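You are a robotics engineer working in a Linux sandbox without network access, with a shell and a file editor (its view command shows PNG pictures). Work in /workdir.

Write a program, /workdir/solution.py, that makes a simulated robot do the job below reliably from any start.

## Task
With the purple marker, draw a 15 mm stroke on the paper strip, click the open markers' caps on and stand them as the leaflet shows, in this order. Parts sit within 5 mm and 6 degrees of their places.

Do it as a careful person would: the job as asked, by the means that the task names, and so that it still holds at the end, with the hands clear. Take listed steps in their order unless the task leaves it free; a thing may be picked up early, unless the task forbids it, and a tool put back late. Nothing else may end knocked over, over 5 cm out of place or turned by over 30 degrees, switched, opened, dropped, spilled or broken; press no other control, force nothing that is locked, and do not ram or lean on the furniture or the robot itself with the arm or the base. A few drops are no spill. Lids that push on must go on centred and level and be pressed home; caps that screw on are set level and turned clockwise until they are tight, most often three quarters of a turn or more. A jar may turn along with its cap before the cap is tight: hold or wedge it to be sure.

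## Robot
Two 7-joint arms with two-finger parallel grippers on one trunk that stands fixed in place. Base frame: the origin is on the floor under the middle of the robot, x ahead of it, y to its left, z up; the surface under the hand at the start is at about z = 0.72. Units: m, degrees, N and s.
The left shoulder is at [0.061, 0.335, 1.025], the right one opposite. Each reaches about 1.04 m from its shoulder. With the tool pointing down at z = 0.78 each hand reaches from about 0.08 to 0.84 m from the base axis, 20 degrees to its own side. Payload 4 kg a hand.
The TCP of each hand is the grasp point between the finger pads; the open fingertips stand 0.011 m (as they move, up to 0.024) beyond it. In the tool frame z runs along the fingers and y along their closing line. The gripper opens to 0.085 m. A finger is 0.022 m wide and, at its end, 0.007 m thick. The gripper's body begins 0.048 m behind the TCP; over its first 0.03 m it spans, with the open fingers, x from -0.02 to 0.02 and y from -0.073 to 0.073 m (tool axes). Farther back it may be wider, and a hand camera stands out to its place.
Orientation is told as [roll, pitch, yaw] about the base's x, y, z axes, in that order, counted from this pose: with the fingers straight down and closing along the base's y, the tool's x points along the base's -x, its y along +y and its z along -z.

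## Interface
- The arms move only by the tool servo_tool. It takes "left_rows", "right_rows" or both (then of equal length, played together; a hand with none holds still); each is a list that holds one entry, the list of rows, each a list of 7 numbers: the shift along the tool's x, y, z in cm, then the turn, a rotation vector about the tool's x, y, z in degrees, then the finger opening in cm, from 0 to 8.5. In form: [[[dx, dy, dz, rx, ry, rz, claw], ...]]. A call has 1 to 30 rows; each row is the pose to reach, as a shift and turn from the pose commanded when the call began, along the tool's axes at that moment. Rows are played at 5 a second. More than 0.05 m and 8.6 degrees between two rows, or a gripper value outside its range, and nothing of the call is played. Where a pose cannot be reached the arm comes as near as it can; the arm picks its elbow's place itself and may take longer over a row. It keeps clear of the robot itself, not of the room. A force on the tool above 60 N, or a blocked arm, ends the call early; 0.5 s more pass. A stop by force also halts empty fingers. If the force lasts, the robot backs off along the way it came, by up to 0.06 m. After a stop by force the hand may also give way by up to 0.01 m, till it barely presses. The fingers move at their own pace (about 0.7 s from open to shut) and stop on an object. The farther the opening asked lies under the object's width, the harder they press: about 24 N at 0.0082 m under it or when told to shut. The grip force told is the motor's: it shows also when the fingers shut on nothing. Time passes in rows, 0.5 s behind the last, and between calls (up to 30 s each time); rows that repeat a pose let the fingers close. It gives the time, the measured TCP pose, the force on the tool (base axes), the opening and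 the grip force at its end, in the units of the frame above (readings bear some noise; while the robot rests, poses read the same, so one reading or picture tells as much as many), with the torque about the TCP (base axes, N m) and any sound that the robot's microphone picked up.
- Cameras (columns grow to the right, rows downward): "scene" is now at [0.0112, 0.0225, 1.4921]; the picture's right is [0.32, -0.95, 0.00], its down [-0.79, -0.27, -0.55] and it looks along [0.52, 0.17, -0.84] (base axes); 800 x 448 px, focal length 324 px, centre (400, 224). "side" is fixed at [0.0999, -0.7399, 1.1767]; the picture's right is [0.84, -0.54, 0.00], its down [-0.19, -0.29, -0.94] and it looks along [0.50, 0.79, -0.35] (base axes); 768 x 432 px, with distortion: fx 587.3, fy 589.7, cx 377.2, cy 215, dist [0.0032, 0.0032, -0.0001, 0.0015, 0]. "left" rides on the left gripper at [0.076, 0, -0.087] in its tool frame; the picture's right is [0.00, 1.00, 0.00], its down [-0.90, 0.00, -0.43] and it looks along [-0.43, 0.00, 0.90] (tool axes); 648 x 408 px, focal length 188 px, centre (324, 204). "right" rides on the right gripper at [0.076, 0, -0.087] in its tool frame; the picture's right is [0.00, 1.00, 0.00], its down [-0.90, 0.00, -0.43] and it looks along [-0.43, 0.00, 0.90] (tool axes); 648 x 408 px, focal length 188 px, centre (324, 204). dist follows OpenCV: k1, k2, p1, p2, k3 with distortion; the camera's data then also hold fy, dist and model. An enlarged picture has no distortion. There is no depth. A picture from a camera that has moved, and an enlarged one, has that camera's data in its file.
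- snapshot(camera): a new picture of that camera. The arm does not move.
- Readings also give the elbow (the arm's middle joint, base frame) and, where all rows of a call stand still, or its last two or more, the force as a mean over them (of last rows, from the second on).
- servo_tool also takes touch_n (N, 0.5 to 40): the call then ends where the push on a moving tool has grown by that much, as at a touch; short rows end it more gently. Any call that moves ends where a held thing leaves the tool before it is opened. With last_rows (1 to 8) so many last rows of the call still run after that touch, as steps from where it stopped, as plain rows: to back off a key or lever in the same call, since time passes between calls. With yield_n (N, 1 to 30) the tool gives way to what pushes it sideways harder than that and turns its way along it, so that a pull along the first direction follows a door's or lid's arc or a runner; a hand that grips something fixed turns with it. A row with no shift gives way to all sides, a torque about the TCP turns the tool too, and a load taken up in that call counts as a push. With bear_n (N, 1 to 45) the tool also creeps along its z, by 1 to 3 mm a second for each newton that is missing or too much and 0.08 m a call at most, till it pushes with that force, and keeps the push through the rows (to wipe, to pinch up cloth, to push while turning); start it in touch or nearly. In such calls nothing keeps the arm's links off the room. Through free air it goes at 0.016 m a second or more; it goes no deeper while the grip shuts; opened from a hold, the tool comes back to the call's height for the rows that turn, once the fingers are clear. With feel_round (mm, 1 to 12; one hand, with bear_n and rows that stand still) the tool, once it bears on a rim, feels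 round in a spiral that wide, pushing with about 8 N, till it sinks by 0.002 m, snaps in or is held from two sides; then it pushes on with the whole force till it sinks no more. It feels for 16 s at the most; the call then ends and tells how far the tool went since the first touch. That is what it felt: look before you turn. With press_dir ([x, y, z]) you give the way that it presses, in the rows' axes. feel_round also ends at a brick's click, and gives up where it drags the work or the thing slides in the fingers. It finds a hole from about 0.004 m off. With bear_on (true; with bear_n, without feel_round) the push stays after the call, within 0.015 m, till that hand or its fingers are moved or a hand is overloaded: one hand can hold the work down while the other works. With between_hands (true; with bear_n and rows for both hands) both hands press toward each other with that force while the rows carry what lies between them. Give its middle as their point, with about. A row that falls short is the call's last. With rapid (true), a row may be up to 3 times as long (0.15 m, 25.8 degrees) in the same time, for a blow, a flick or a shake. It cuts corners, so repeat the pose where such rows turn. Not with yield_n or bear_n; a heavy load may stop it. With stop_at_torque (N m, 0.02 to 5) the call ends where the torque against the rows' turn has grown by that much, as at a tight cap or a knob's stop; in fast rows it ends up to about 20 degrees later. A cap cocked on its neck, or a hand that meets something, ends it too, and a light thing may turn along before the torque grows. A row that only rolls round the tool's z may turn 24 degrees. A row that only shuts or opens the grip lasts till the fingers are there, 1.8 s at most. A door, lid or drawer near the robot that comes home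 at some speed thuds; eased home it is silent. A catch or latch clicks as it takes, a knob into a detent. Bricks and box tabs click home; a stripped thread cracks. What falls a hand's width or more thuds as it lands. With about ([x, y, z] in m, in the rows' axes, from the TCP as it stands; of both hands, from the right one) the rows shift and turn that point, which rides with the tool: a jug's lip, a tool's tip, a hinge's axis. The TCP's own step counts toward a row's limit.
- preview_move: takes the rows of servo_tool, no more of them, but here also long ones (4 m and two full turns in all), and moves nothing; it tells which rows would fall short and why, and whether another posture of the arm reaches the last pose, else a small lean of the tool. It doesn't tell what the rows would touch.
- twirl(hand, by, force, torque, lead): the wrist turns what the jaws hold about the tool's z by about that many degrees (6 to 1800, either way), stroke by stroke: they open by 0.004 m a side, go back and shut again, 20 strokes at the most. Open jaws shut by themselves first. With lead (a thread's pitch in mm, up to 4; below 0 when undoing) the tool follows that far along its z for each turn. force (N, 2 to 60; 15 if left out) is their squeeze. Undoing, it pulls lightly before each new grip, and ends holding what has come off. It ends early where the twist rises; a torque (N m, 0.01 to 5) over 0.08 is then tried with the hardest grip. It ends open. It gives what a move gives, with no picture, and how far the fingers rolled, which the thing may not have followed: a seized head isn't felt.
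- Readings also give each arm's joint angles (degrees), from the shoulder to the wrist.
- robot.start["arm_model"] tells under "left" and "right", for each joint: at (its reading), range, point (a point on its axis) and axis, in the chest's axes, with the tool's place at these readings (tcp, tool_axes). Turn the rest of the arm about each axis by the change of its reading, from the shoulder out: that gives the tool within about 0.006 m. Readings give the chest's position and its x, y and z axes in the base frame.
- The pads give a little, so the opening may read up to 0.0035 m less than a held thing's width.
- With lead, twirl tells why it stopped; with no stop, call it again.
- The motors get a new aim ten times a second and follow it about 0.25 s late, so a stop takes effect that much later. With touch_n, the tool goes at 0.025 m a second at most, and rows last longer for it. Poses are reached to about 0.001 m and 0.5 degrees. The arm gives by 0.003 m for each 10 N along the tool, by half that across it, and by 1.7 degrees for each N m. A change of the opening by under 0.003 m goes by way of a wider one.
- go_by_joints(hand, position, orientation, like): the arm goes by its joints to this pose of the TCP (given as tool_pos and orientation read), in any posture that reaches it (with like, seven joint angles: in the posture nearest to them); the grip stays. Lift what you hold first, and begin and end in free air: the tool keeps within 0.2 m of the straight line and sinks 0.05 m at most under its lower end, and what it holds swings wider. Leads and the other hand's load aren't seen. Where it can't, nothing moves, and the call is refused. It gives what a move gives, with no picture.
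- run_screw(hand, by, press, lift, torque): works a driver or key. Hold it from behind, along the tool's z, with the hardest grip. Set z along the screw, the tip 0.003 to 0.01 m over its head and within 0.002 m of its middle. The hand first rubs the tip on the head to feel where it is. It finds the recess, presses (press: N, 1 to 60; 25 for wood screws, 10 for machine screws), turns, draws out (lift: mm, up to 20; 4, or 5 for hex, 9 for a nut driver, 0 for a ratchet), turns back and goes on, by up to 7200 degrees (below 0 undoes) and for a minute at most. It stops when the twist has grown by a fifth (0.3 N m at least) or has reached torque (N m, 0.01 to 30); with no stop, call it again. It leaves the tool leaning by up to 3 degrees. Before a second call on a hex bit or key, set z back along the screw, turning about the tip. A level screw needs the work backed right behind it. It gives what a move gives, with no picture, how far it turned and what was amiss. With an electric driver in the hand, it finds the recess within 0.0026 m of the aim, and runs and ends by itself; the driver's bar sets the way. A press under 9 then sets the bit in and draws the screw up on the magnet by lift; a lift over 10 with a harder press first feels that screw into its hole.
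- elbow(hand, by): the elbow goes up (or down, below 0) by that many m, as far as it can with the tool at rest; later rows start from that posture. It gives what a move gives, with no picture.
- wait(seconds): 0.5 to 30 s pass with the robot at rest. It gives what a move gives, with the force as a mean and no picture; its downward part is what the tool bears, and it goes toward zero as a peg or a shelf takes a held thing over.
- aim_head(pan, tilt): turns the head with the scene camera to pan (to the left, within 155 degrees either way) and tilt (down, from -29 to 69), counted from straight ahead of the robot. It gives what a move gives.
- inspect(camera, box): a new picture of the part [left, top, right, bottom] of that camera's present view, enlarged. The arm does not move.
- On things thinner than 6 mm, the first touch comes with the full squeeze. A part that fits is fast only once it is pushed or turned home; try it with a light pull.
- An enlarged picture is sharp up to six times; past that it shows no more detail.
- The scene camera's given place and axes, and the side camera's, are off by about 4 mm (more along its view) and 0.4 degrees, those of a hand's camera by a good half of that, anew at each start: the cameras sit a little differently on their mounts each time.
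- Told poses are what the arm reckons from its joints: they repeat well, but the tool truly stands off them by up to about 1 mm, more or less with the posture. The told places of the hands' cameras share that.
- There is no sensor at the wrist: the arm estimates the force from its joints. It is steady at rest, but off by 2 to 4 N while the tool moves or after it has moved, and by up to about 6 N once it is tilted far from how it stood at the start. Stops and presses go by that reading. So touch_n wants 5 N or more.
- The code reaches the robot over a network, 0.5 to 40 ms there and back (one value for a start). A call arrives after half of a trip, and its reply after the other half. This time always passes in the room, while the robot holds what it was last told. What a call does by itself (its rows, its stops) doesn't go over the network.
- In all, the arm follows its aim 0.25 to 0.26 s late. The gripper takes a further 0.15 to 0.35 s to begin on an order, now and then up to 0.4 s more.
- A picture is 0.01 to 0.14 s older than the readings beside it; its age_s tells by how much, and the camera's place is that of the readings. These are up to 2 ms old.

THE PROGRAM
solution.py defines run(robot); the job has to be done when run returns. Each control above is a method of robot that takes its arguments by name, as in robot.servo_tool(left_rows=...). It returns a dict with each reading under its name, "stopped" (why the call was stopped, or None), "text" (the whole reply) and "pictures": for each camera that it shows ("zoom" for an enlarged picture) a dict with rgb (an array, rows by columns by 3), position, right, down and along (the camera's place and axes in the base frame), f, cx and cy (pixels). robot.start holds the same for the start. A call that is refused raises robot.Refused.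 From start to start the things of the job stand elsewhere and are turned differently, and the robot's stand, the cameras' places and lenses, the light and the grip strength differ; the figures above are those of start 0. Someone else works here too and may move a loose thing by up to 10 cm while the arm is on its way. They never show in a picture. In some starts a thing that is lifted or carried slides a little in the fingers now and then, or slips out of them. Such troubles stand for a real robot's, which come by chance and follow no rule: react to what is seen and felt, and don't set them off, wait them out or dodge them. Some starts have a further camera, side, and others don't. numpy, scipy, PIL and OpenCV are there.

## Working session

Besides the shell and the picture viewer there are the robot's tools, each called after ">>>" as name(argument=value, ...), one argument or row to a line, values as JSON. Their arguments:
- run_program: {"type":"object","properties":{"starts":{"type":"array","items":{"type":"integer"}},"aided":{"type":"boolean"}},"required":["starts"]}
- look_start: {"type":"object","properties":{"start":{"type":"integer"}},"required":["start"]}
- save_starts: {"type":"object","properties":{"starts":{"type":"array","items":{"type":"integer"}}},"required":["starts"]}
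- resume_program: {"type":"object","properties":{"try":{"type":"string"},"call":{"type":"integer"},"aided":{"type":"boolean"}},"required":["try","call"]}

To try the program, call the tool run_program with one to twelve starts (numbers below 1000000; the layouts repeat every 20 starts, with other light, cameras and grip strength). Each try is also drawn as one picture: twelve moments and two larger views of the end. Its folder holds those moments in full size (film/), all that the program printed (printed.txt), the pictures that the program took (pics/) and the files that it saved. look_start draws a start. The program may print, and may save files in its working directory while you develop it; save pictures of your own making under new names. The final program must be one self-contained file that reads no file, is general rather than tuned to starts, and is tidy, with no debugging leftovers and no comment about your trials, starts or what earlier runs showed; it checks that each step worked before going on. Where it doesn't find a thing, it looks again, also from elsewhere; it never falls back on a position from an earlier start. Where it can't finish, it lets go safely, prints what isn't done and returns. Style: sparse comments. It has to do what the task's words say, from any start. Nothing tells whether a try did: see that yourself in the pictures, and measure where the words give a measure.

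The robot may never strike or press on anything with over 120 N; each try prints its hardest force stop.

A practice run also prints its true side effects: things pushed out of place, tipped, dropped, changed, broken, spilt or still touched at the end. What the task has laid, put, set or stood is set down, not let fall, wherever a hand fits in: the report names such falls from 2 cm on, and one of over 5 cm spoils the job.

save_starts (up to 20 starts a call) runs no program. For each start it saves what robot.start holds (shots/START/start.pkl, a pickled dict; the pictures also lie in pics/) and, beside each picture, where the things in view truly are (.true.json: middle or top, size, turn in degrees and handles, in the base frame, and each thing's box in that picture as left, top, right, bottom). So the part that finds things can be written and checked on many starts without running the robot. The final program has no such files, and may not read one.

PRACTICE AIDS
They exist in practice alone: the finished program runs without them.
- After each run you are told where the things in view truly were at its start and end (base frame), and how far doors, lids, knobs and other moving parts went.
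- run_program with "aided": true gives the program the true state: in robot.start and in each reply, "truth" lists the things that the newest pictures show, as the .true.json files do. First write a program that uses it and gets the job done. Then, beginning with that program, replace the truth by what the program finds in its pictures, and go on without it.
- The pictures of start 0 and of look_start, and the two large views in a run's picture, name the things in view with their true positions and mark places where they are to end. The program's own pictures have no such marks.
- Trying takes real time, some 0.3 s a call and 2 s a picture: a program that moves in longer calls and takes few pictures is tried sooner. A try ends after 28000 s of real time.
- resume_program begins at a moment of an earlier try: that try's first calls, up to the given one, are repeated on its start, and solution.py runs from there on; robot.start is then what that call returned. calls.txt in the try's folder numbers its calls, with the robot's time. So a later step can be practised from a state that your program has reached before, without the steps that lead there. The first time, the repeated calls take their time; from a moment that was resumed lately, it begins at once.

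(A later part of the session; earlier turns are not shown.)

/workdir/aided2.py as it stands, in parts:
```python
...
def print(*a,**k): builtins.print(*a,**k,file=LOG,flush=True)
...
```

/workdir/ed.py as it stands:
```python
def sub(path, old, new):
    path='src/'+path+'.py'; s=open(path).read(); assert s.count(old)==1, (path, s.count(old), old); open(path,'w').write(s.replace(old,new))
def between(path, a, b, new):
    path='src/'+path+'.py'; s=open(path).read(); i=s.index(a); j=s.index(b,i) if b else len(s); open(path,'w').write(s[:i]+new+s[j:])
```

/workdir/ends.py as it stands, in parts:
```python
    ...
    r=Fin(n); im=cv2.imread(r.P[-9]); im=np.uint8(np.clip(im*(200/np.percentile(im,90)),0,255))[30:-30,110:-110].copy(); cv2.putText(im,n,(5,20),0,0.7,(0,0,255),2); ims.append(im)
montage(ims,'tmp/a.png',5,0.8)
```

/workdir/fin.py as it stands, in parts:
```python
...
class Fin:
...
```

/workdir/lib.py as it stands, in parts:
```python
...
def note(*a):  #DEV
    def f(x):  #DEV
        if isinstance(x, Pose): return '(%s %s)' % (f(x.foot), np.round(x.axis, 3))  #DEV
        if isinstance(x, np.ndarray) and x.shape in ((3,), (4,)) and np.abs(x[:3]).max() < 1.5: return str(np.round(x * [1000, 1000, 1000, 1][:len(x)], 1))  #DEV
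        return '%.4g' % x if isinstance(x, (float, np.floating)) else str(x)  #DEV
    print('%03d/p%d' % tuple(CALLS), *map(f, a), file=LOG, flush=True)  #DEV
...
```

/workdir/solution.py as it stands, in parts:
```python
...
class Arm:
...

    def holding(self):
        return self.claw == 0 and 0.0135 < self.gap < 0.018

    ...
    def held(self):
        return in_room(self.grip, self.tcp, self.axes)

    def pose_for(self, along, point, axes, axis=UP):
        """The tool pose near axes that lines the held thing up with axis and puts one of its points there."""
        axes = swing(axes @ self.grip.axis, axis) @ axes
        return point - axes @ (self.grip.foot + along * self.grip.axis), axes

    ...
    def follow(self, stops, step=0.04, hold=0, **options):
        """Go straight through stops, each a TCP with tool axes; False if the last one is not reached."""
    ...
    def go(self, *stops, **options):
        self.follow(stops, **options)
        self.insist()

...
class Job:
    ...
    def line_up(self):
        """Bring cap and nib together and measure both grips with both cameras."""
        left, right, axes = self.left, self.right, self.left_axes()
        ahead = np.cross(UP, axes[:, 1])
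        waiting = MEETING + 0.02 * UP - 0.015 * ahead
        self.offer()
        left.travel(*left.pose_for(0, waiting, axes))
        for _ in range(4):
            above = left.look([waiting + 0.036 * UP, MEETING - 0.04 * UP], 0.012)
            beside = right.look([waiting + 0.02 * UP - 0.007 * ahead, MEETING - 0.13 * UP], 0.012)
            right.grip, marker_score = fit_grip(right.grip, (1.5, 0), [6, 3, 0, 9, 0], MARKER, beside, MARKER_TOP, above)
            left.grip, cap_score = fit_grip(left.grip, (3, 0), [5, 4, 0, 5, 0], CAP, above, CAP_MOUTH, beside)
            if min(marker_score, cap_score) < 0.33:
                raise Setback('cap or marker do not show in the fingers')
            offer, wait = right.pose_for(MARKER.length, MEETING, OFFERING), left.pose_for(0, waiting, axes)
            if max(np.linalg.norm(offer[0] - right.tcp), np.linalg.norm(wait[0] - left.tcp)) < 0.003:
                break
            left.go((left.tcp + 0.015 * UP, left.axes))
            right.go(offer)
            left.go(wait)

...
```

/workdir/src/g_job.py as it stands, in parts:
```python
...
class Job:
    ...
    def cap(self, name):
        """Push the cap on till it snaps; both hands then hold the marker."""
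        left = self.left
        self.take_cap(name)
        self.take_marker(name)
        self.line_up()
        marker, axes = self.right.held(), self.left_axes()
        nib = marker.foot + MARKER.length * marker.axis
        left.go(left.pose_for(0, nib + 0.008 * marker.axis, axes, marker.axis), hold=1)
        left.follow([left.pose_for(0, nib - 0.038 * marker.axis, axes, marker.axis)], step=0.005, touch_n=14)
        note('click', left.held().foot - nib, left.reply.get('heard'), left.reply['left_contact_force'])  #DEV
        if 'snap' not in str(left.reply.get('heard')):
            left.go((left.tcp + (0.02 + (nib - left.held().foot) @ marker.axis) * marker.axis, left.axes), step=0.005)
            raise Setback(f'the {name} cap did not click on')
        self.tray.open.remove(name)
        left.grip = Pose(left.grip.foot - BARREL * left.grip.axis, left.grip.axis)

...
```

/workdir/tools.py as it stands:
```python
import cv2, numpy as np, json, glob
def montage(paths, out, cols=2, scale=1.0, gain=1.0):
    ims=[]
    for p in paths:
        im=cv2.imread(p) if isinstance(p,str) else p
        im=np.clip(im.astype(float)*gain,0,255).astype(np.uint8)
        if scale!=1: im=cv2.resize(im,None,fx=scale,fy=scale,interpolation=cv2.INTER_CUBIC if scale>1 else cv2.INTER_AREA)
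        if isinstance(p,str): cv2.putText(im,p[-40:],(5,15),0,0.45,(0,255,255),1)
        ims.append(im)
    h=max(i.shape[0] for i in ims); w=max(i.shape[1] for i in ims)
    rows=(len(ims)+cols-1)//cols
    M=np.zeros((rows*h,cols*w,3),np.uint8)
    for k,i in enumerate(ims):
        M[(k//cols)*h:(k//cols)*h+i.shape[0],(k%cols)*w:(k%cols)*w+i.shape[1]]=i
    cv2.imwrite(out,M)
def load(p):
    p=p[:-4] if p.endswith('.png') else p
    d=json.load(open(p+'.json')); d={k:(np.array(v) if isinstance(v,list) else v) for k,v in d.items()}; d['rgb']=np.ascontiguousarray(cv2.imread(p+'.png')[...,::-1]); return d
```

```bash
cd /workdir && ls runs | tail -30; cat runs/036_start522793/printed.txt; grep -n -i "snap" runs/036_start140990/calls.txt | head -20; head -c 1500 runs/036_start140990/calls.txt; cat fin.py
```

```text
033_start784469
033_start866427
033_start882028
033_start927741
033_start931943
033_start948600
034_start421
034_start423
034_start425
034_start429
034_start431
034_start434
034_start437
034_start438
035_start422
035_start427
035_start429
035_start433
035_start436
036_start140990
036_start204716
036_start432779
036_start464214
036_start487132
036_start518875
036_start522793
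036_start523911
036_start676458
036_start970797
037_start522793
the orange cap did not click on; looking again
the lime cap did not click on; looking again
the lime cap did not click on; looking again
the teal cap did not click on; looking again
the teal cap did not click on; looking again
the teal cap did not click on; looking again
the teal cap did not click on; looking again
the teal cap did not click on; looking again
the teal cap did not click on; looking again
the left fingers missed; looking on
the teal cap is not where it was; looking again
the left fingers missed; looking on
the teal cap is not where it was; looking again
the left fingers missed; looking on
the teal cap is not where it was; looking again
something is in the way of the teal cap; looking on
the teal cap is not where it was; looking again
the left fingers missed; looking on
the teal cap is not where it was; looking again
the teal cap is not where it was; looking again
Not done: cap the teal marker, stand the teal marker
1 8.3 s go_by_joints
2 10.0 s servo_tool
3 10.9 s servo_tool
4 10.9 s inspect
5 13.9 s servo_tool
6 13.9 s inspect
7 21.9 s go_by_joints
8 23.7 s servo_tool
9 24.6 s servo_tool
10 24.6 s inspect
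11 27.4 s servo_tool
12 27.4 s inspect
13 29.7 s servo_tool
14 30.4 s servo_tool
15 30.4 s inspect
16 34.8 s servo_tool
17 34.8 s inspect
18 39.3 s servo_tool
19 40.5 s servo_tool
20 40.5 s inspect
21 44.4 s servo_tool
22 44.4 s inspect
23 48.9 s servo_tool
24 50.0 s servo_tool
25 54.5 s servo_tool
26 54.6 s inspect
27 55.7 s servo_tool
28 57.6 s servo_tool
29 59.1 s servo_tool
30 61.6 s servo_tool
31 63.9 s servo_tool
32 63.9 s inspect
33 65.5 s servo_tool
34 65.5 s inspect
35 66.9 s servo_tool
36 66.9 s inspect
37 69.4 s servo_tool
38 71.1 s servo_tool
39 73.0 s servo_tool
40 75.3 s servo_tool
41 79.2 s servo_tool
42 80.5 s servo_tool
43 83.2 s servo_tool
44 83.2 s inspect
45 85.3 s servo_tool
46 89.5 s servo_tool
47 92.6 s servo_tool
48 92.6 s inspect
49 97.5 s servo_tool
50 101.6 s servo_tool
51 103.0 s servo_tool
52 103.0 s inspect
53 107.3 s servo_tool
54 107.3 s inspect
55 111.8 s servo_tool
56 114.2 s servo_tool
57 114.3 s inspect
58 115.1 s servo_tool
59 117.0 s servo_tool
60 118.5 s servo_tool
61 119.9 s servo_tool
62 121.9 s servo_tool
63 125.7 s servo_tool
64 126.6 s servo_tool
65 129.2 s servo_tool
66 129.2 s inspect
67 129.3 s inspect
68 131.5 s servo_tool
69 134.0 s servo_tool
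70 135.7 s servo_tool
71 136.8 s servo_tool
72 139.8 s servo_tool
73 141.5 s servo_tool
74 146# final-run viewer: lists zoom pictures with the hand's place; calibrates from the run's own first pictures
import sys, glob, json, importlib.util, numpy as np, cv2
from tools import *
spec=importlib.util.spec_from_file_location('S','solution.py'); S=importlib.util.module_from_spec(spec); spec.loader.exec_module(S)
class Fin:
    def __init__(s,name):
        s.dir=sorted(glob.glob(f'runs/*{name}*'))[-1]
        s.P=sorted(glob.glob(s.dir+'/pics/*zoom.png'),key=lambda p:int(p.split('/')[-1].split('_')[0]))
        s.J=[json.load(open(p[:-4]+'.json')) for p in s.P]
        s.cal={}
    def tcp(s,k):
        j=s.J[k]; ax=np.stack([j['right'],j['down'],j['along']],1); tool=ax@S.CAMERA_AXES.T
        return np.array(j['position'])-tool@S.CAMERA_AT
    def calib(s):
        for arm,k in (('left',0),('right',2)):
            m,_=S.fit_mount(S.View(load(s.P[k])),0.085)
            s.cal[arm]=(m,S.View(load(s.P[k+1])).white_of_table())
    def __call__(s,k,arm='left'):
        if not s.cal: s.calib()
        return S.View(load(s.P[k]),*s.cal[arm])
if __name__=='__main__':
    r=Fin(sys.argv[1]); a,b=int(sys.argv[2]),int(sys.argv[3])
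    for k in range(len(r.P))[a:b]:
        print(k,r.P[k].split('/')[-1],np.round(r.tcp(k),3),round(r.J[k]['f']),{x:r.J[k][x] for x in r.J[k] if x in('camera','t','of')})
```

```bash
cd /workdir && cut -c1-520 runs/037_start522793/printed.txt; grep -h " click " runs/03[0145]*/log.txt runs/029*/log.txt 2>/dev/null | cut -c1-160 | awk 'NR%3==0' | head -70
```

```text
start None None ('left_tool_pos', [0.5471, 0.0705, 1.0242]) ('left_orientation', [-0.4, 24.9, 154.6]) ('left_contact_force', [-1.5, 2.1, 9.2]) ('left_ft_torque', [0.04, 0.23, -0.06]) ('left_finger_gap', 0.0164) ('left_gripper_force', 30.7) ('right_tool_pos', [0.546, 0.0544, 0.9425]) ('right_orientation', [-67.8, 89.6, 176.7]) ('right_contact_force', [0.7, -1.4, -9.6]) ('right_finger_gap', 0.0151) ('right_gripper_force', 30.6)
0 None snap ('left_tool_pos', [0.5474, 0.0712, 1.0249]) ('left_orientation', [-0.3, 25.1, 154.6]) ('left_contact_force', [-1.2, 2.7, 11.8]) ('left_ft_torque', [-0.03, 0.31, -0.15]) ('left_finger_gap', 0.0164) ('left_gripper_force', 30.5) ('right_tool_pos', [0.5462, 0.0546, 0.9428]) ('right_orientation', [-75.2, 89.7, 169.3]) ('right_contact_force', [0.4, -1.1, -11.2]) ('right_finger_gap', 0.0151) ('right_gripper_force', 30.8)
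1 None None ('left_tool_pos', [0.5474, 0.0712, 1.0247]) ('left_orientation', [-0.3, 25.2, 154.6]) ('left_contact_force', [-1.4, 2.8, 12.4]) ('left_ft_torque', [0.01, 0.2, -0.21]) ('left_finger_gap', 0.0164) ('left_gripper_force', 30.7) ('right_tool_pos', [0.5463, 0.0546, 0.9426]) ('right_orientation', [-71.2, 89.6, 173.4]) ('right_contact_force', [0.0, -1.2, -12.6]) ('right_finger_gap', 0.0151) ('right_gripper_force', 31.3)
2 None None ('left_tool_pos', [0.5474, 0.0713, 1.0246]) ('left_orientation', [-0.3, 25.2, 154.6]) ('left_contact_force', [-1.1, 2.5, 13.1]) ('left_ft_torque', [0.04, 0.3, -0.17]) ('left_finger_gap', 0.0164) ('left_gripper_force', 31.1) ('right_tool_pos', [0.5462, 0.0547, 0.9425]) ('right_orientation', [-70.2, 89.6, 174.4]) ('right_contact_force', [-0.9, -1.3, -12.8]) ('right_finger_gap', 0.0151) ('right_gripper_force', 30.8)
3 None None ('left_tool_pos', [0.5475, 0.0712, 1.0243]) ('left_orientation', [-0.3, 25.3, 154.6]) ('left_contact_force', [-1.4, 2.9, 13.7]) ('left_ft_torque', [-0.02, 0.37, -0.21]) ('left_finger_gap', 0.0164) ('left_gripper_force', 30.7) ('right_tool_pos', [0.5462, 0.0546, 0.9422]) ('right_orientation', [-66.0, 89.6, 178.6]) ('right_contact_force', [-0.6, -1.5, -13.5]) ('right_finger_gap', 0.0151) ('right_gripper_force', 30.7)
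4 None None ('left_tool_pos', [0.548, 0.0709, 1.0238]) ('left_orientation', [-0.3, 25.4, 154.7]) ('left_contact_force', [-2.3, 3.5, 14.5]) ('left_ft_torque', [0.01, 0.22, -0.25]) ('left_finger_gap', 0.0164) ('left_gripper_force', 30.9) ('right_tool_pos', [0.5465, 0.0544, 0.9418]) ('right_orientation', [-62.3, 89.5, -177.8]) ('right_contact_force', [-0.8, -1.4, -14.1]) ('right_finger_gap', 0.0151) ('right_gripper_force', 31.2)
5 None None ('left_tool_pos', [0.5481, 0.0706, 1.0234]) ('left_orientation', [-0.2, 25.4, 154.6]) ('left_contact_force', [-2.3, 3.8, 14.7]) ('left_ft_torque', [-0.06, 0.29, -0.26]) ('left_finger_gap', 0.0164) ('left_gripper_force', 30.8) ('right_tool_pos', [0.5464, 0.0541, 0.9414]) ('right_orientation', [-61.6, 89.4, -177.1]) ('right_contact_force', [-0.3, -1.1, -14.6]) ('right_finger_gap', 0.0151) ('right_gripper_force', 31.0)
6 None None ('left_tool_pos', [0.5484, 0.0707, 1.0225]) ('left_orientation', [-0.2, 25.5, 154.7]) ('left_contact_force', [-2.9, 2.7, 15.4]) ('left_ft_torque', [-0.05, 0.12, -0.16]) ('left_finger_gap', 0.0164) ('left_gripper_force', 30.7) ('right_tool_pos', [0.5465, 0.0541, 0.9407]) ('right_orientation', [-56.4, 89.3, -171.9]) ('right_contact_force', [-0.1, -0.4, -15.9]) ('right_finger_gap', 0.0151) ('right_gripper_force', 31.1)
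7 None None ('left_tool_pos', [0.548, 0.0709, 1.0223]) ('left_orientation', [-0.2, 25.6, 154.7]) ('left_contact_force', [-1.8, 2.6, 15.6]) ('left_ft_torque', [-0.08, 0.17, -0.04]) ('left_finger_gap', 0.0164) ('left_gripper_force', 30.8) ('right_tool_pos', [0.5462, 0.0543, 0.9406]) ('right_orientation', [-53.9, 89.3, -169.4]) ('right_contact_force', [-0.1, -0.2, -16.3]) ('right_finger_gap', 0.0151) ('right_gripper_force', 31.0)
051/p13 click [  0.2  -0.5 -30.3] snap [-1.1, 2.3, 10.2]
173/p30 click [  0.2   0.1 -38. ] None [-3.1, -1.1, 6.2]
193/p32 SETBACK ('yellow',) the yellow cap did not click on
230/p36 click [  0.1  -0.  -38. ] None [-2.0, -0.4, 2.9]
112/p23 click [  0.1  -0.  -31. ] snap [-2.2, 4.6, 12.8]
050/p13 click [  0.3  -1.1 -31.5] snap [-0.9, 1.5, 11.4]
147/p29 click [  0.8  -0.4 -30.8] snap [-2.1, 3.6, 12.3]
055/p15 click [  0.1  -0.6 -30.8] snap [-2.0, -0.9, 13.5]
090/p21 SETBACK ('yellow',) no click (injected)
126/p21 SETBACK ('yellow',) no click (injected)
228/p25 SETBACK ('orange',) no click (injected)
264/p25 SETBACK ('orange',) no click (injected)
366/p29 SETBACK ('yellow',) no click (injected)
402/p29 SETBACK ('yellow',) no click (injected)
504/p33 SETBACK ('orange',) no click (injected)
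540/p33 SETBACK ('orange',) no click (injected)
073/p15 click [  0.2  -1.1 -30.7] snap [-0.9, 0.7, 8.5]
173/p40 click [ -0.2   0.3 -32.4] snap [4.5, -0.4, 15.6]
051/p13 click [  0.6  -0.9 -30.7] snap [-1.6, 1.7, 9.7]
150/p31 click [  0.3  -0.3 -31.3] snap [-3.8, 0.1, 7.8]
103/p25 click [  1.1  -0.8 -31.2] snap [-3.0, 3.7, 9.8]
123/p25 click [  0.2  -0.9 -30.6] snap [-3.2, 1.2, 11.1]
117/p23 click [  0.8  -1.  -31. ] snap [-1.4, 4.7, 11.6]
050/p13 click [  0.    1.5 -31.7] snap [-2.8, -2.2, 10.3]
050/p13 click [ -0.2  -1.2 -30.6] snap [1.1, 2.8, 11.5]
108/p19 SETBACK ('yellow',) no click (injected)
144/p19 SETBACK ('yellow',) no click (injected)
246/p23 SETBACK ('orange',) no click (injected)
282/p23 SETBACK ('orange',) no click (injected)
384/p27 SETBACK ('yellow',) no click (injected)
420/p27 SETBACK ('yellow',) no click (injected)
522/p31 SETBACK ('orange',) no click (injected)
558/p31 SETBACK ('orange',) no click (injected)
409/p93 click [  0.7   0.1 -31. ] snap [-1.1, 2.6, 9.5]
532/p117 click [  0.3   0.1 -30.7] snap [-0.9, 1.9, 8.4]
050/p13 click [  0.7  -1.4 -30.5] snap [-1.4, 3.3, 13.3]
207/p43 click [ -0.1  -1.2 -30.9] snap [-0.9, 2.3, 12.9]
331/p67 click [  1.2  -1.4 -31.3] snap [-2.8, 3.3, 12.3]
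124/p25 click [  0.7  -1.6 -31. ] snap [-0.7, 1.3, 12.0]
253/p51 click [  1.4  -0.3 -31.5] snap [-1.5, -0.2, 12.3]
377/p75 click [  1.4  -0.6 -31.5] snap [-3.0, -0.3, 10.5]
473/p123 click [  0.9  -1.3 -30.8] snap [0.1, 1.9, 10.7]
597/p147 click [  0.8  -1.4 -30. ] snap [-0.7, 2.0, 11.6]
050/p13 click [  1.1   0.5 -31.1] snap [-3.4, -0.3, 10.2]
176/p37 click [  1.1   0.3 -31. ] snap [-1.8, 0.9, 10.1]
357/p78 click [  0.8   0.3 -31. ] snap [-2.8, -0.9, 10.8]
122/p30 click [  0.8  -0.4 -31.1] snap [-1.8, -0.3, 12.6]
252/p55 click [  0.2   0.3 -30.8] snap [-1.9, 1.6, 11.2]
388/p83 click [  0.2  -0.4 -30.9] snap [-0.8, -0.1, 12.8]
157/p36 click [  0.2  -0.1 -31.4] snap [-2.9, 2.5, 11.8]
283/p60 click [  0.6  -0.3 -30.5] snap [-2.9, 4.0, 11.3]
074/p20 click [  1.6  -1.  -30.5] snap [-1.2, 0.7, 10.3]
197/p44 click [  1.2   0.1 -31. ] snap [-0.7, 1.3, 10.7]
325/p70 click [  1.3  -0.2 -31.3] snap [0.4, 1.1, 10.9]
115/p28 click [  1.8  -1.8 -31.4] snap [-2.8, 3.0, 8.9]
241/p52 click [  0.   -0.6 -30.3] snap [-2.5, 1.3, 11.2]
393/p82 click [  1.1  -1.1 -30.4] snap [-1.7, 2.7, 11.4]
153/p34 click [  0.4  -0.2 -30.7] snap [-1.0, 1.8, 10.4]
283/p60 click [ -0.2  -0.3 -31. ] snap [-0.1, 2.3, 9.9]
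067/p18 click [  0.7   0.3 -30.6] snap [-2.5, 2.7, 10.8]
193/p42 click [  1.3  -0.1 -31.4] snap [-4.4, 2.1, 11.1]
324/p68 click [  1.4  -0.7 -30.4] snap [-3.0, 2.3, 10.1]
119/p29 click [  0.7  -0.9 -31. ] snap [-2.4, 2.2, 14.2]
252/p57 click [ -0.   -1.2 -30.1] snap [-1.9, 1.3, 13.1]
394/p87 click [  0.5  -2.4 -30.8] snap [-2.5, 1.1, 12.3]
157/p36 click [  1.1  -2.2 -31.3] snap [-2.5, 3.7, 9.5]
293/p64 click [  1.1  -1.3 -31.3] snap [-2.0, 0.8, 11.7]
068/p18 click [  1.1  -0.9 -30.9] snap [-0.9, 2.1, 12.8]
196/p44 click [  1.4  -0.5 -30.5] snap [0.8, 0.0, 11.7]
320/p68 click [  0.4  -0.3 -31.1] snap [1.6, 0.9, 11.4]
```

```bash
cd /workdir && python3 strip.py && python3 fin.py 036_start522793 56 140 | cut -c1-110; for d in runs/036* runs/033* runs/032*; do echo $d: $(cat $d/printed.txt | tr '\n' '|' | cut -c1-200); done
```

```text
unused {'_', '__init__'}
undefined set()
1252 lines; []
56 301_zoom.png [0.544 0.056 0.946] 232 {}
57 320_zoom.png [0.532 0.079 1.075] 935 {}
58 321_zoom.png [0.543 0.054 0.947] 233 {}
59 340_zoom.png [0.532 0.078 1.075] 935 {}
60 341_zoom.png [0.544 0.054 0.947] 233 {}
61 349_zoom.png [ 0.487 -0.233  1.019] 688 {}
62 357_zoom.png [ 0.585 -0.249  0.802] 410 {}
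63 360_zoom.png [0.535 0.424 1.02 ] 840 {}
64 363_zoom.png [0.652 0.442 0.815] 840 {}
65 371_zoom.png [ 0.483 -0.219  1.019] 688 {}
66 375_zoom.png [ 0.591 -0.154  0.803] 427 {}
67 383_zoom.png [0.532 0.077 1.075] 935 {}
68 384_zoom.png [0.544 0.055 0.946] 230 {}
69 403_zoom.png [0.533 0.079 1.077] 935 {}
70 404_zoom.png [0.544 0.056 0.947] 232 {}
71 409_zoom.png [0.53  0.078 1.075] 936 {}
72 410_zoom.png [0.544 0.056 0.946] 232 {}
73 428_zoom.png [0.53  0.078 1.075] 936 {}
74 429_zoom.png [0.544 0.056 0.947] 231 {}
75 448_zoom.png [0.531 0.08  1.075] 935 {}
76 449_zoom.png [0.543 0.056 0.946] 232 {}
77 468_zoom.png [0.531 0.079 1.074] 935 {}
78 469_zoom.png [0.544 0.056 0.947] 234 {}
79 488_zoom.png [0.53  0.078 1.075] 936 {}
80 489_zoom.png [0.544 0.055 0.946] 234 {}
81 553_zoom.png [0.541 0.445 1.019] 840 {}
82 556_zoom.png [0.651 0.36  0.816] 840 {}
83 563_zoom.png [ 0.486 -0.232  1.02 ] 688 {}
84 567_zoom.png [ 0.588 -0.31   0.8  ] 427 {}
85 576_zoom.png [0.532 0.076 1.076] 935 {}
86 577_zoom.png [0.543 0.057 0.945] 230 {}
87 585_zoom.png [ 0.487 -0.233  1.02 ] 688 {}
88 592_zoom.png [ 0.585 -0.313  0.8  ] 403 {}
89 595_zoom.png [0.553 0.441 1.019] 840 {}
90 599_zoom.png [0.607 0.402 0.816] 840 {}
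91 606_zoom.png [ 0.487 -0.248  1.019] 688 {}
92 610_zoom.png [ 0.589 -0.217  0.801] 427 {}
93 618_zoom.png [0.532 0.078 1.076] 935 {}
94 619_zoom.png [0.543 0.057 0.945] 230 {}
95 629_zoom.png [ 0.487 -0.234  1.021] 688 {}
96 636_zoom.png [ 0.585 -0.219  0.801] 403 {}
97 639_zoom.png [0.554 0.46  1.02 ] 840 {}
98 641_zoom.png [0.595 0.473 1.02 ] 840 {}
99 644_zoom.png [0.696 0.431 0.817] 840 {}
100 646_zoom.png [0.549 0.49  1.02 ] 703 {}
101 650_zoom.png [0.698 0.445 0.788] 944 {}
102 658_zoom.png [0.55  0.649 1.019] 703 {}
103 660_zoom.png [0.549 0.329 1.019] 703 {}
104 662_zoom.png [0.389 0.49  1.019] 703 {}
105 664_zoom.png [0.71  0.329 1.019] 703 {}
106 666_zoom.png [0.39  0.647 1.019] 703 {}
107 668_zoom.png [0.389 0.33  1.021] 703 {}
108 682_zoom.png [0.6   0.475 1.02 ] 840 {}
109 685_zoom.png [0.693 0.448 0.816] 840 {}
110 687_zoom.png [0.604 0.479 1.02 ] 703 {}
111 692_zoom.png [0.696 0.443 0.789] 944 {}
112 699_zoom.png [0.607 0.638 1.02 ] 703 {}
113 701_zoom.png [0.604 0.32  1.021] 703 {}
114 703_zoom.png [0.446 0.48  1.019] 703 {}
115 705_zoom.png [0.448 0.637 1.021] 703 {}
116 707_zoom.png [0.446 0.32  1.02 ] 703 {}
117 721_zoom.png [0.596 0.492 1.02 ] 840 {}
118 724_zoom.png [0.698 0.432 0.816] 840 {}
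119 726_zoom.png [0.6   0.478 1.019] 703 {}
120 731_zoom.png [0.702 0.445 0.791] 944 {}
121 738_zoom.png [0.602 0.638 1.018] 703 {}
122 740_zoom.png [0.601 0.319 1.021] 703 {}
123 743_zoom.png [0.441 0.477 1.019] 703 {}
124 745_zoom.png [0.442 0.638 1.02 ] 703 {}
125 747_zoom.png [0.44  0.317 1.021] 703 {}
126 761_zoom.png [0.603 0.477 1.018] 840 {}
127 764_zoom.png [0.698 0.433 0.816] 840 {}
128 766_zoom.png [0.606 0.479 1.02 ] 703 {}
129 771_zoom.png [0.703 0.447 0.79 ] 944 {}
130 775_zoom.png [0.609 0.639 1.02 ] 703 {}
131 777_zoom.png [0.607 0.318 1.02 ] 703 {}
132 779_zoom.png [0.448 0.479 1.018] 703 {}
133 781_zoom.png [0.449 0.639 1.02 ] 703 {}
134 783_zoom.png [0.448 0.319 1.02 ] 703 {}
135 797_zoom.png [0.603 0.477 1.019] 840 {}
136 800_zoom.png [0.696 0.432 0.816] 840 {}
137 802_zoom.png [0.608 0.479 1.02 ] 703 {}
138 806_zoom.png [0.701 0.445 0.791] 944 {}
139 814_zoom.png [0.608 0.64  1.018] 703 {}
runs/036_start140990: All done.|
runs/036_start204716: All done.|
runs/036_start432779: All done.|
runs/036_start464214: All done.|
runs/036_start487132: All done.|
runs/036_start518875: All done.|
runs/036_start522793: the orange cap did not click on; looking again|the lime cap did not click on; looking again|the lime cap did not click on; looking again|the teal cap did not click on; looking again|the teal cap did n
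runs/036_start523911: All done.|
runs/036_start676458: All done.|
runs/036_start970797: All done.|
runs/033_start322846: All done.|
runs/033_start342942: All done.|
runs/033_start456684: All done.|
runs/033_start467485: the grey marker does not go into its slot; looking again|All done.|
runs/033_start784469: All done.|
runs/033_start866427: All done.|
runs/033_start882028: All done.|
runs/033_start927741: All done.|
runs/033_start931943: All done.|
runs/033_start948600: All done.|
runs/032_start102092: something is in the way of the hole; looking again|something is in the way of the hole; looking again|something is in the way of the hole; looking again|All done.|
runs/032_start121010: the grey marker does not go into its slot; looking again|All done.|
runs/032_start236531: the grey cap is not where it was; looking again|All done.|
runs/032_start281897: All done.|
runs/032_start294514: All done.|
runs/032_start309693: All done.|
runs/032_start452839: All done.|
runs/032_start460536: All done.|
runs/032_start686775: All done.|
runs/032_start743438: All done.|
```

```bash
cd /workdir && cat tools.py && python3 - <<'E'
from fin import *
r=Fin('036_start522793')
ks=[63,64,97,98,99,100,101,109,111,120,129,138]
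montage([r.P[k] for k in ks],'tmp/a.png',3) if False else None
ims=[cv2.putText(cv2.imread(r.P[k]).copy(),str(k),(5,25),0,0.8,(0,0,255),2) for k in ks]
ims=[cv2.resize(i,(560,353)) for i in ims]
cv2.imwrite('tmp/a.png',np.vstack([np.hstack(ims[i:i+3]) for i in range(0,12,3)]))
E
```

```text
import cv2, numpy as np, json, glob
def montage(paths, out, cols=2, scale=1.0, gain=1.0):
    ims=[]
    for p in paths:
        im=cv2.imread(p) if isinstance(p,str) else p
        im=np.clip(im.astype(float)*gain,0,255).astype(np.uint8)
        if scale!=1: im=cv2.resize(im,None,fx=scale,fy=scale,interpolation=cv2.INTER_CUBIC if scale>1 else cv2.INTER_AREA)
        if isinstance(p,str): cv2.putText(im,p[-40:],(5,15),0,0.45,(0,255,255),1)
        ims.append(im)
    h=max(i.shape[0] for i in ims); w=max(i.shape[1] for i in ims)
    rows=(len(ims)+cols-1)//cols
    M=np.zeros((rows*h,cols*w,3),np.uint8)
    for k,i in enumerate(ims):
        M[(k//cols)*h:(k//cols)*h+i.shape[0],(k%cols)*w:(k%cols)*w+i.shape[1]]=i
    cv2.imwrite(out,M)
def load(p):
    p=p[:-4] if p.endswith('.png') else p
    d=json.load(open(p+'.json')); d={k:(np.array(v) if isinstance(v,list) else v) for k,v in d.items()}; d['rgb']=np.ascontiguousarray(cv2.imread(p+'.png')[...,::-1]); return d
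```

View /workdir/tmp/a.png

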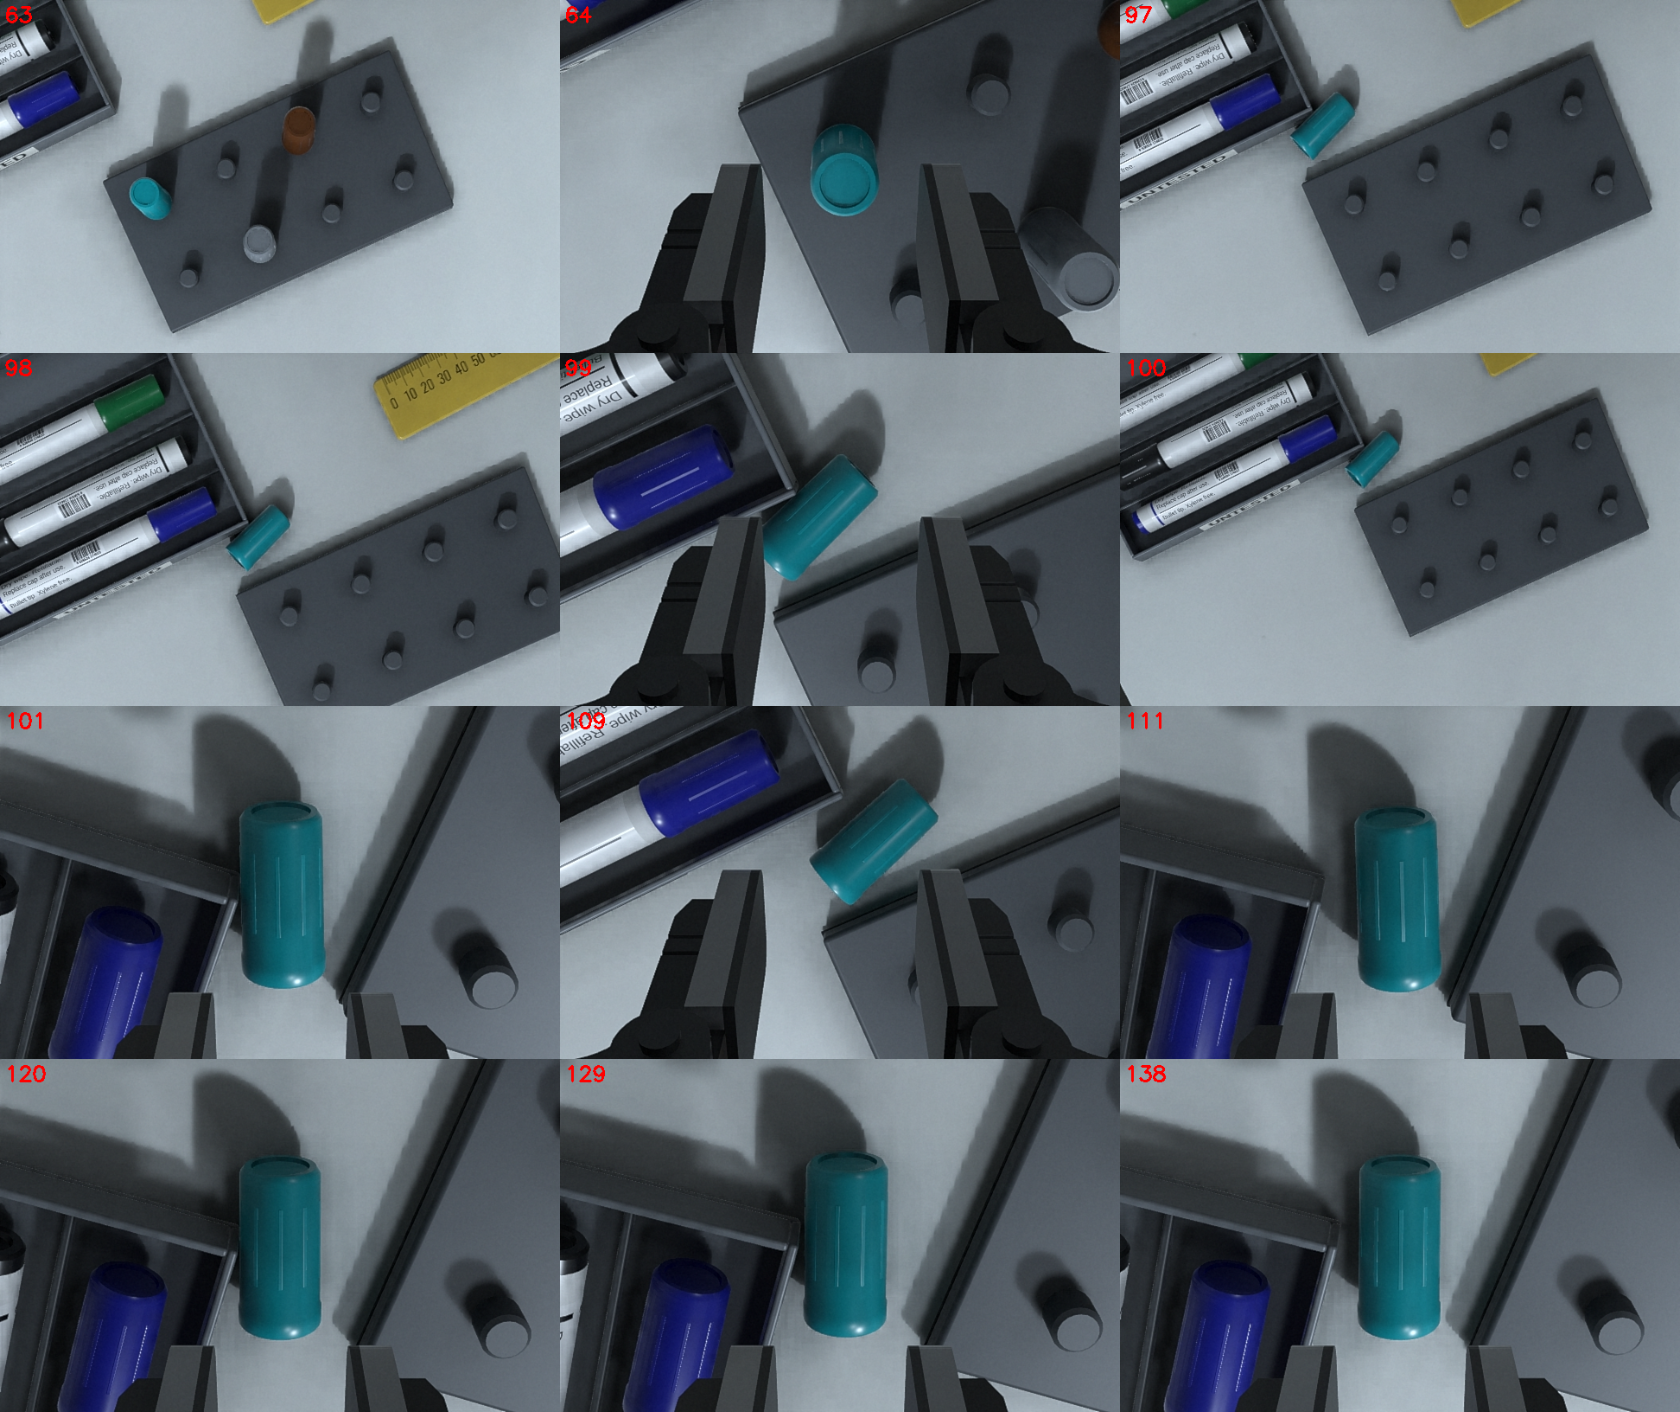

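```bash
cd /workdir && python3 - <<'E'
from ed import *
sub('g_job', """        note('click', left.held().foot - nib, left.reply.get('heard'), left.reply['left_contact_force'])  #DEV
        if 'snap' not in str(left.reply.get('heard')):
""", """        for _ in range(4):
            if not left.heard('snap') and (nib - left.held().foot) @ marker.axis > 0.026:
                left.follow([(left.tcp - 0.002 * marker.axis, left.axes)], hold=1)
        note('click', left.held().foot - nib, left.reply.get('heard'), left.reply['left_contact_force'])  #DEV
        if not left.heard('snap'):
""")
sub('f_arm', """    def holding(self):
""", """    def heard(self, sound):
        return sound in str(self.reply.get('heard'))

    def holding(self):
""")
E
python3 strip.py && grep -n -A22 "def cap(self" solution.py
python3 - <<'E'
import random
random.seed(20261224)
print([random.randrange(3000,49999)*20+l for l in range(20)])
E
```

```text
unused {'__init__', '_'}
undefined set()
1258 lines; []
1066:    def cap(self, name):
1067-        """Push the cap on till it snaps; both hands then hold the marker."""
1068-        left = self.left
1069-        self.take_cap(name)
1070-        self.take_marker(name)
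1071-        self.line_up()
1072-        marker, axes = self.right.held(), self.left_axes()
1073-        nib = marker.foot + MARKER.length * marker.axis
1074-        left.go(left.pose_for(0, nib + 0.008 * marker.axis, axes, marker.axis), hold=1)
1075-        left.follow([left.pose_for(0, nib - 0.038 * marker.axis, axes, marker.axis)], step=0.005, touch_n=14)
1076-        for _ in range(4):
1077-            if not left.heard('snap') and (nib - left.held().foot) @ marker.axis > 0.026:
1078-                left.follow([(left.tcp - 0.002 * marker.axis, left.axes)], hold=1)
1079-        if not left.heard('snap'):
1080-            left.go((left.tcp + (0.02 + (nib - left.held().foot) @ marker.axis) * marker.axis, left.axes), step=0.005)
1081-            raise Setback(f'the {name} cap did not click on')
1082-        self.tray.open.remove(name)
1083-        left.grip = Pose(left.grip.foot - BARREL * left.grip.axis, left.grip.axis)
1084-
1085-    def pass_to_right(self):
1086-        """The right hand takes over the capped marker by its barrel."""
1087-        left, right = self.left, self.right
1088-        if right.grip is None:
[210080, 574681, 707102, 848923, 736684, 421365, 100286, 470127, 952448, 739029, 282450, 64931, 796672, 60013, 328814, 168195, 362476, 976297, 460898, 458039]
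```

```bash
cd /workdir && python3 - <<'E'
from ed import *
sub('g_job', """            left.go((left.tcp + (0.02 + (nib - left.held().foot) @ marker.axis) * marker.axis, left.axes), step=0.005)
""", """            left.follow([left.pose_for(0, nib + 0.03 * marker.axis, axes, marker.axis)], step=0.005)
""")
E
grep -n -B3 -A3 "did not click" src/g_job.py; python3 strip.py; cp solution.py keep/final_038.py; cat strokes.py ends.py
```

```text
302-        note('click', left.held().foot - nib, left.reply.get('heard'), left.reply['left_contact_force'])  #DEV
303-        if not left.heard('snap'):
304-            left.follow([left.pose_for(0, nib + 0.03 * marker.axis, axes, marker.axis)], step=0.005)
305:            raise Setback(f'the {name} cap did not click on')
306-        self.tray.open.remove(name)
307-        left.grip = Pose(left.grip.foot - BARREL * left.grip.axis, left.grip.axis)
308-
unused {'__init__', '_'}
undefined set()
1258 lines; []
# measures the stroke in final runs, from the right hand's pictures before and after drawing
import sys
from fin import *
ims=[]
for name in sys.argv[1:]:
    r=Fin(name); r.calib()
    ks=[]
    for k in range(4,30):
        v=S.View(load(r.P[k]))
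        if abs(v.tool[2,2]+0.707)<0.06 and v.tcp[2]<0.88: ks.append(k)
    v=r(ks[-1],'right')
    # ground point in the picture's middle
    d=v.axes@np.append((v.size/2-v.centre)/v.f,1); mid=v.origin+d*(S.PAPER_TOP-v.origin[2])/d[2]
    L=S.inked(v,mid,np.array([1.,0,0]))
    g=S.level_grid(mid,0.02,0.0001); c=np.exp(v.colours(g,1.0)); c=c/np.median(c.reshape(-1,3),0)
    im=np.uint8(np.clip((c[...,::-1]-0.6)/0.45,0,1)*255).transpose(1,0,2).copy()
    for mm in range(0,41): cv2.line(im,(mm*10,399),(mm*10,390 if mm%5 else 378),(0,0,0),1)
    cv2.putText(im,f'{name} n={len(ks)-1} ink {L*1000:.1f}',(5,20),0,0.6,(0,0,255),2); ims.append(im)
    print(name,ks,'ink mm',round(L*1000,1),'travel of nib',round((L-S.INK_WIDTH)*1000,1),np.round(mid,3))
montage(ims,'tmp/a.png',5,0.7)
import sys
from fin import *
ims=[]
for n in sys.argv[1:]:
    r=Fin(n); im=cv2.imread(r.P[-9]); im=np.uint8(np.clip(im*(200/np.percentile(im,90)),0,255))[30:-30,110:-110].copy(); cv2.putText(im,n,(5,20),0,0.7,(0,0,255),2); ims.append(im)
montage(ims,'tmp/a.png',5,0.8)
```

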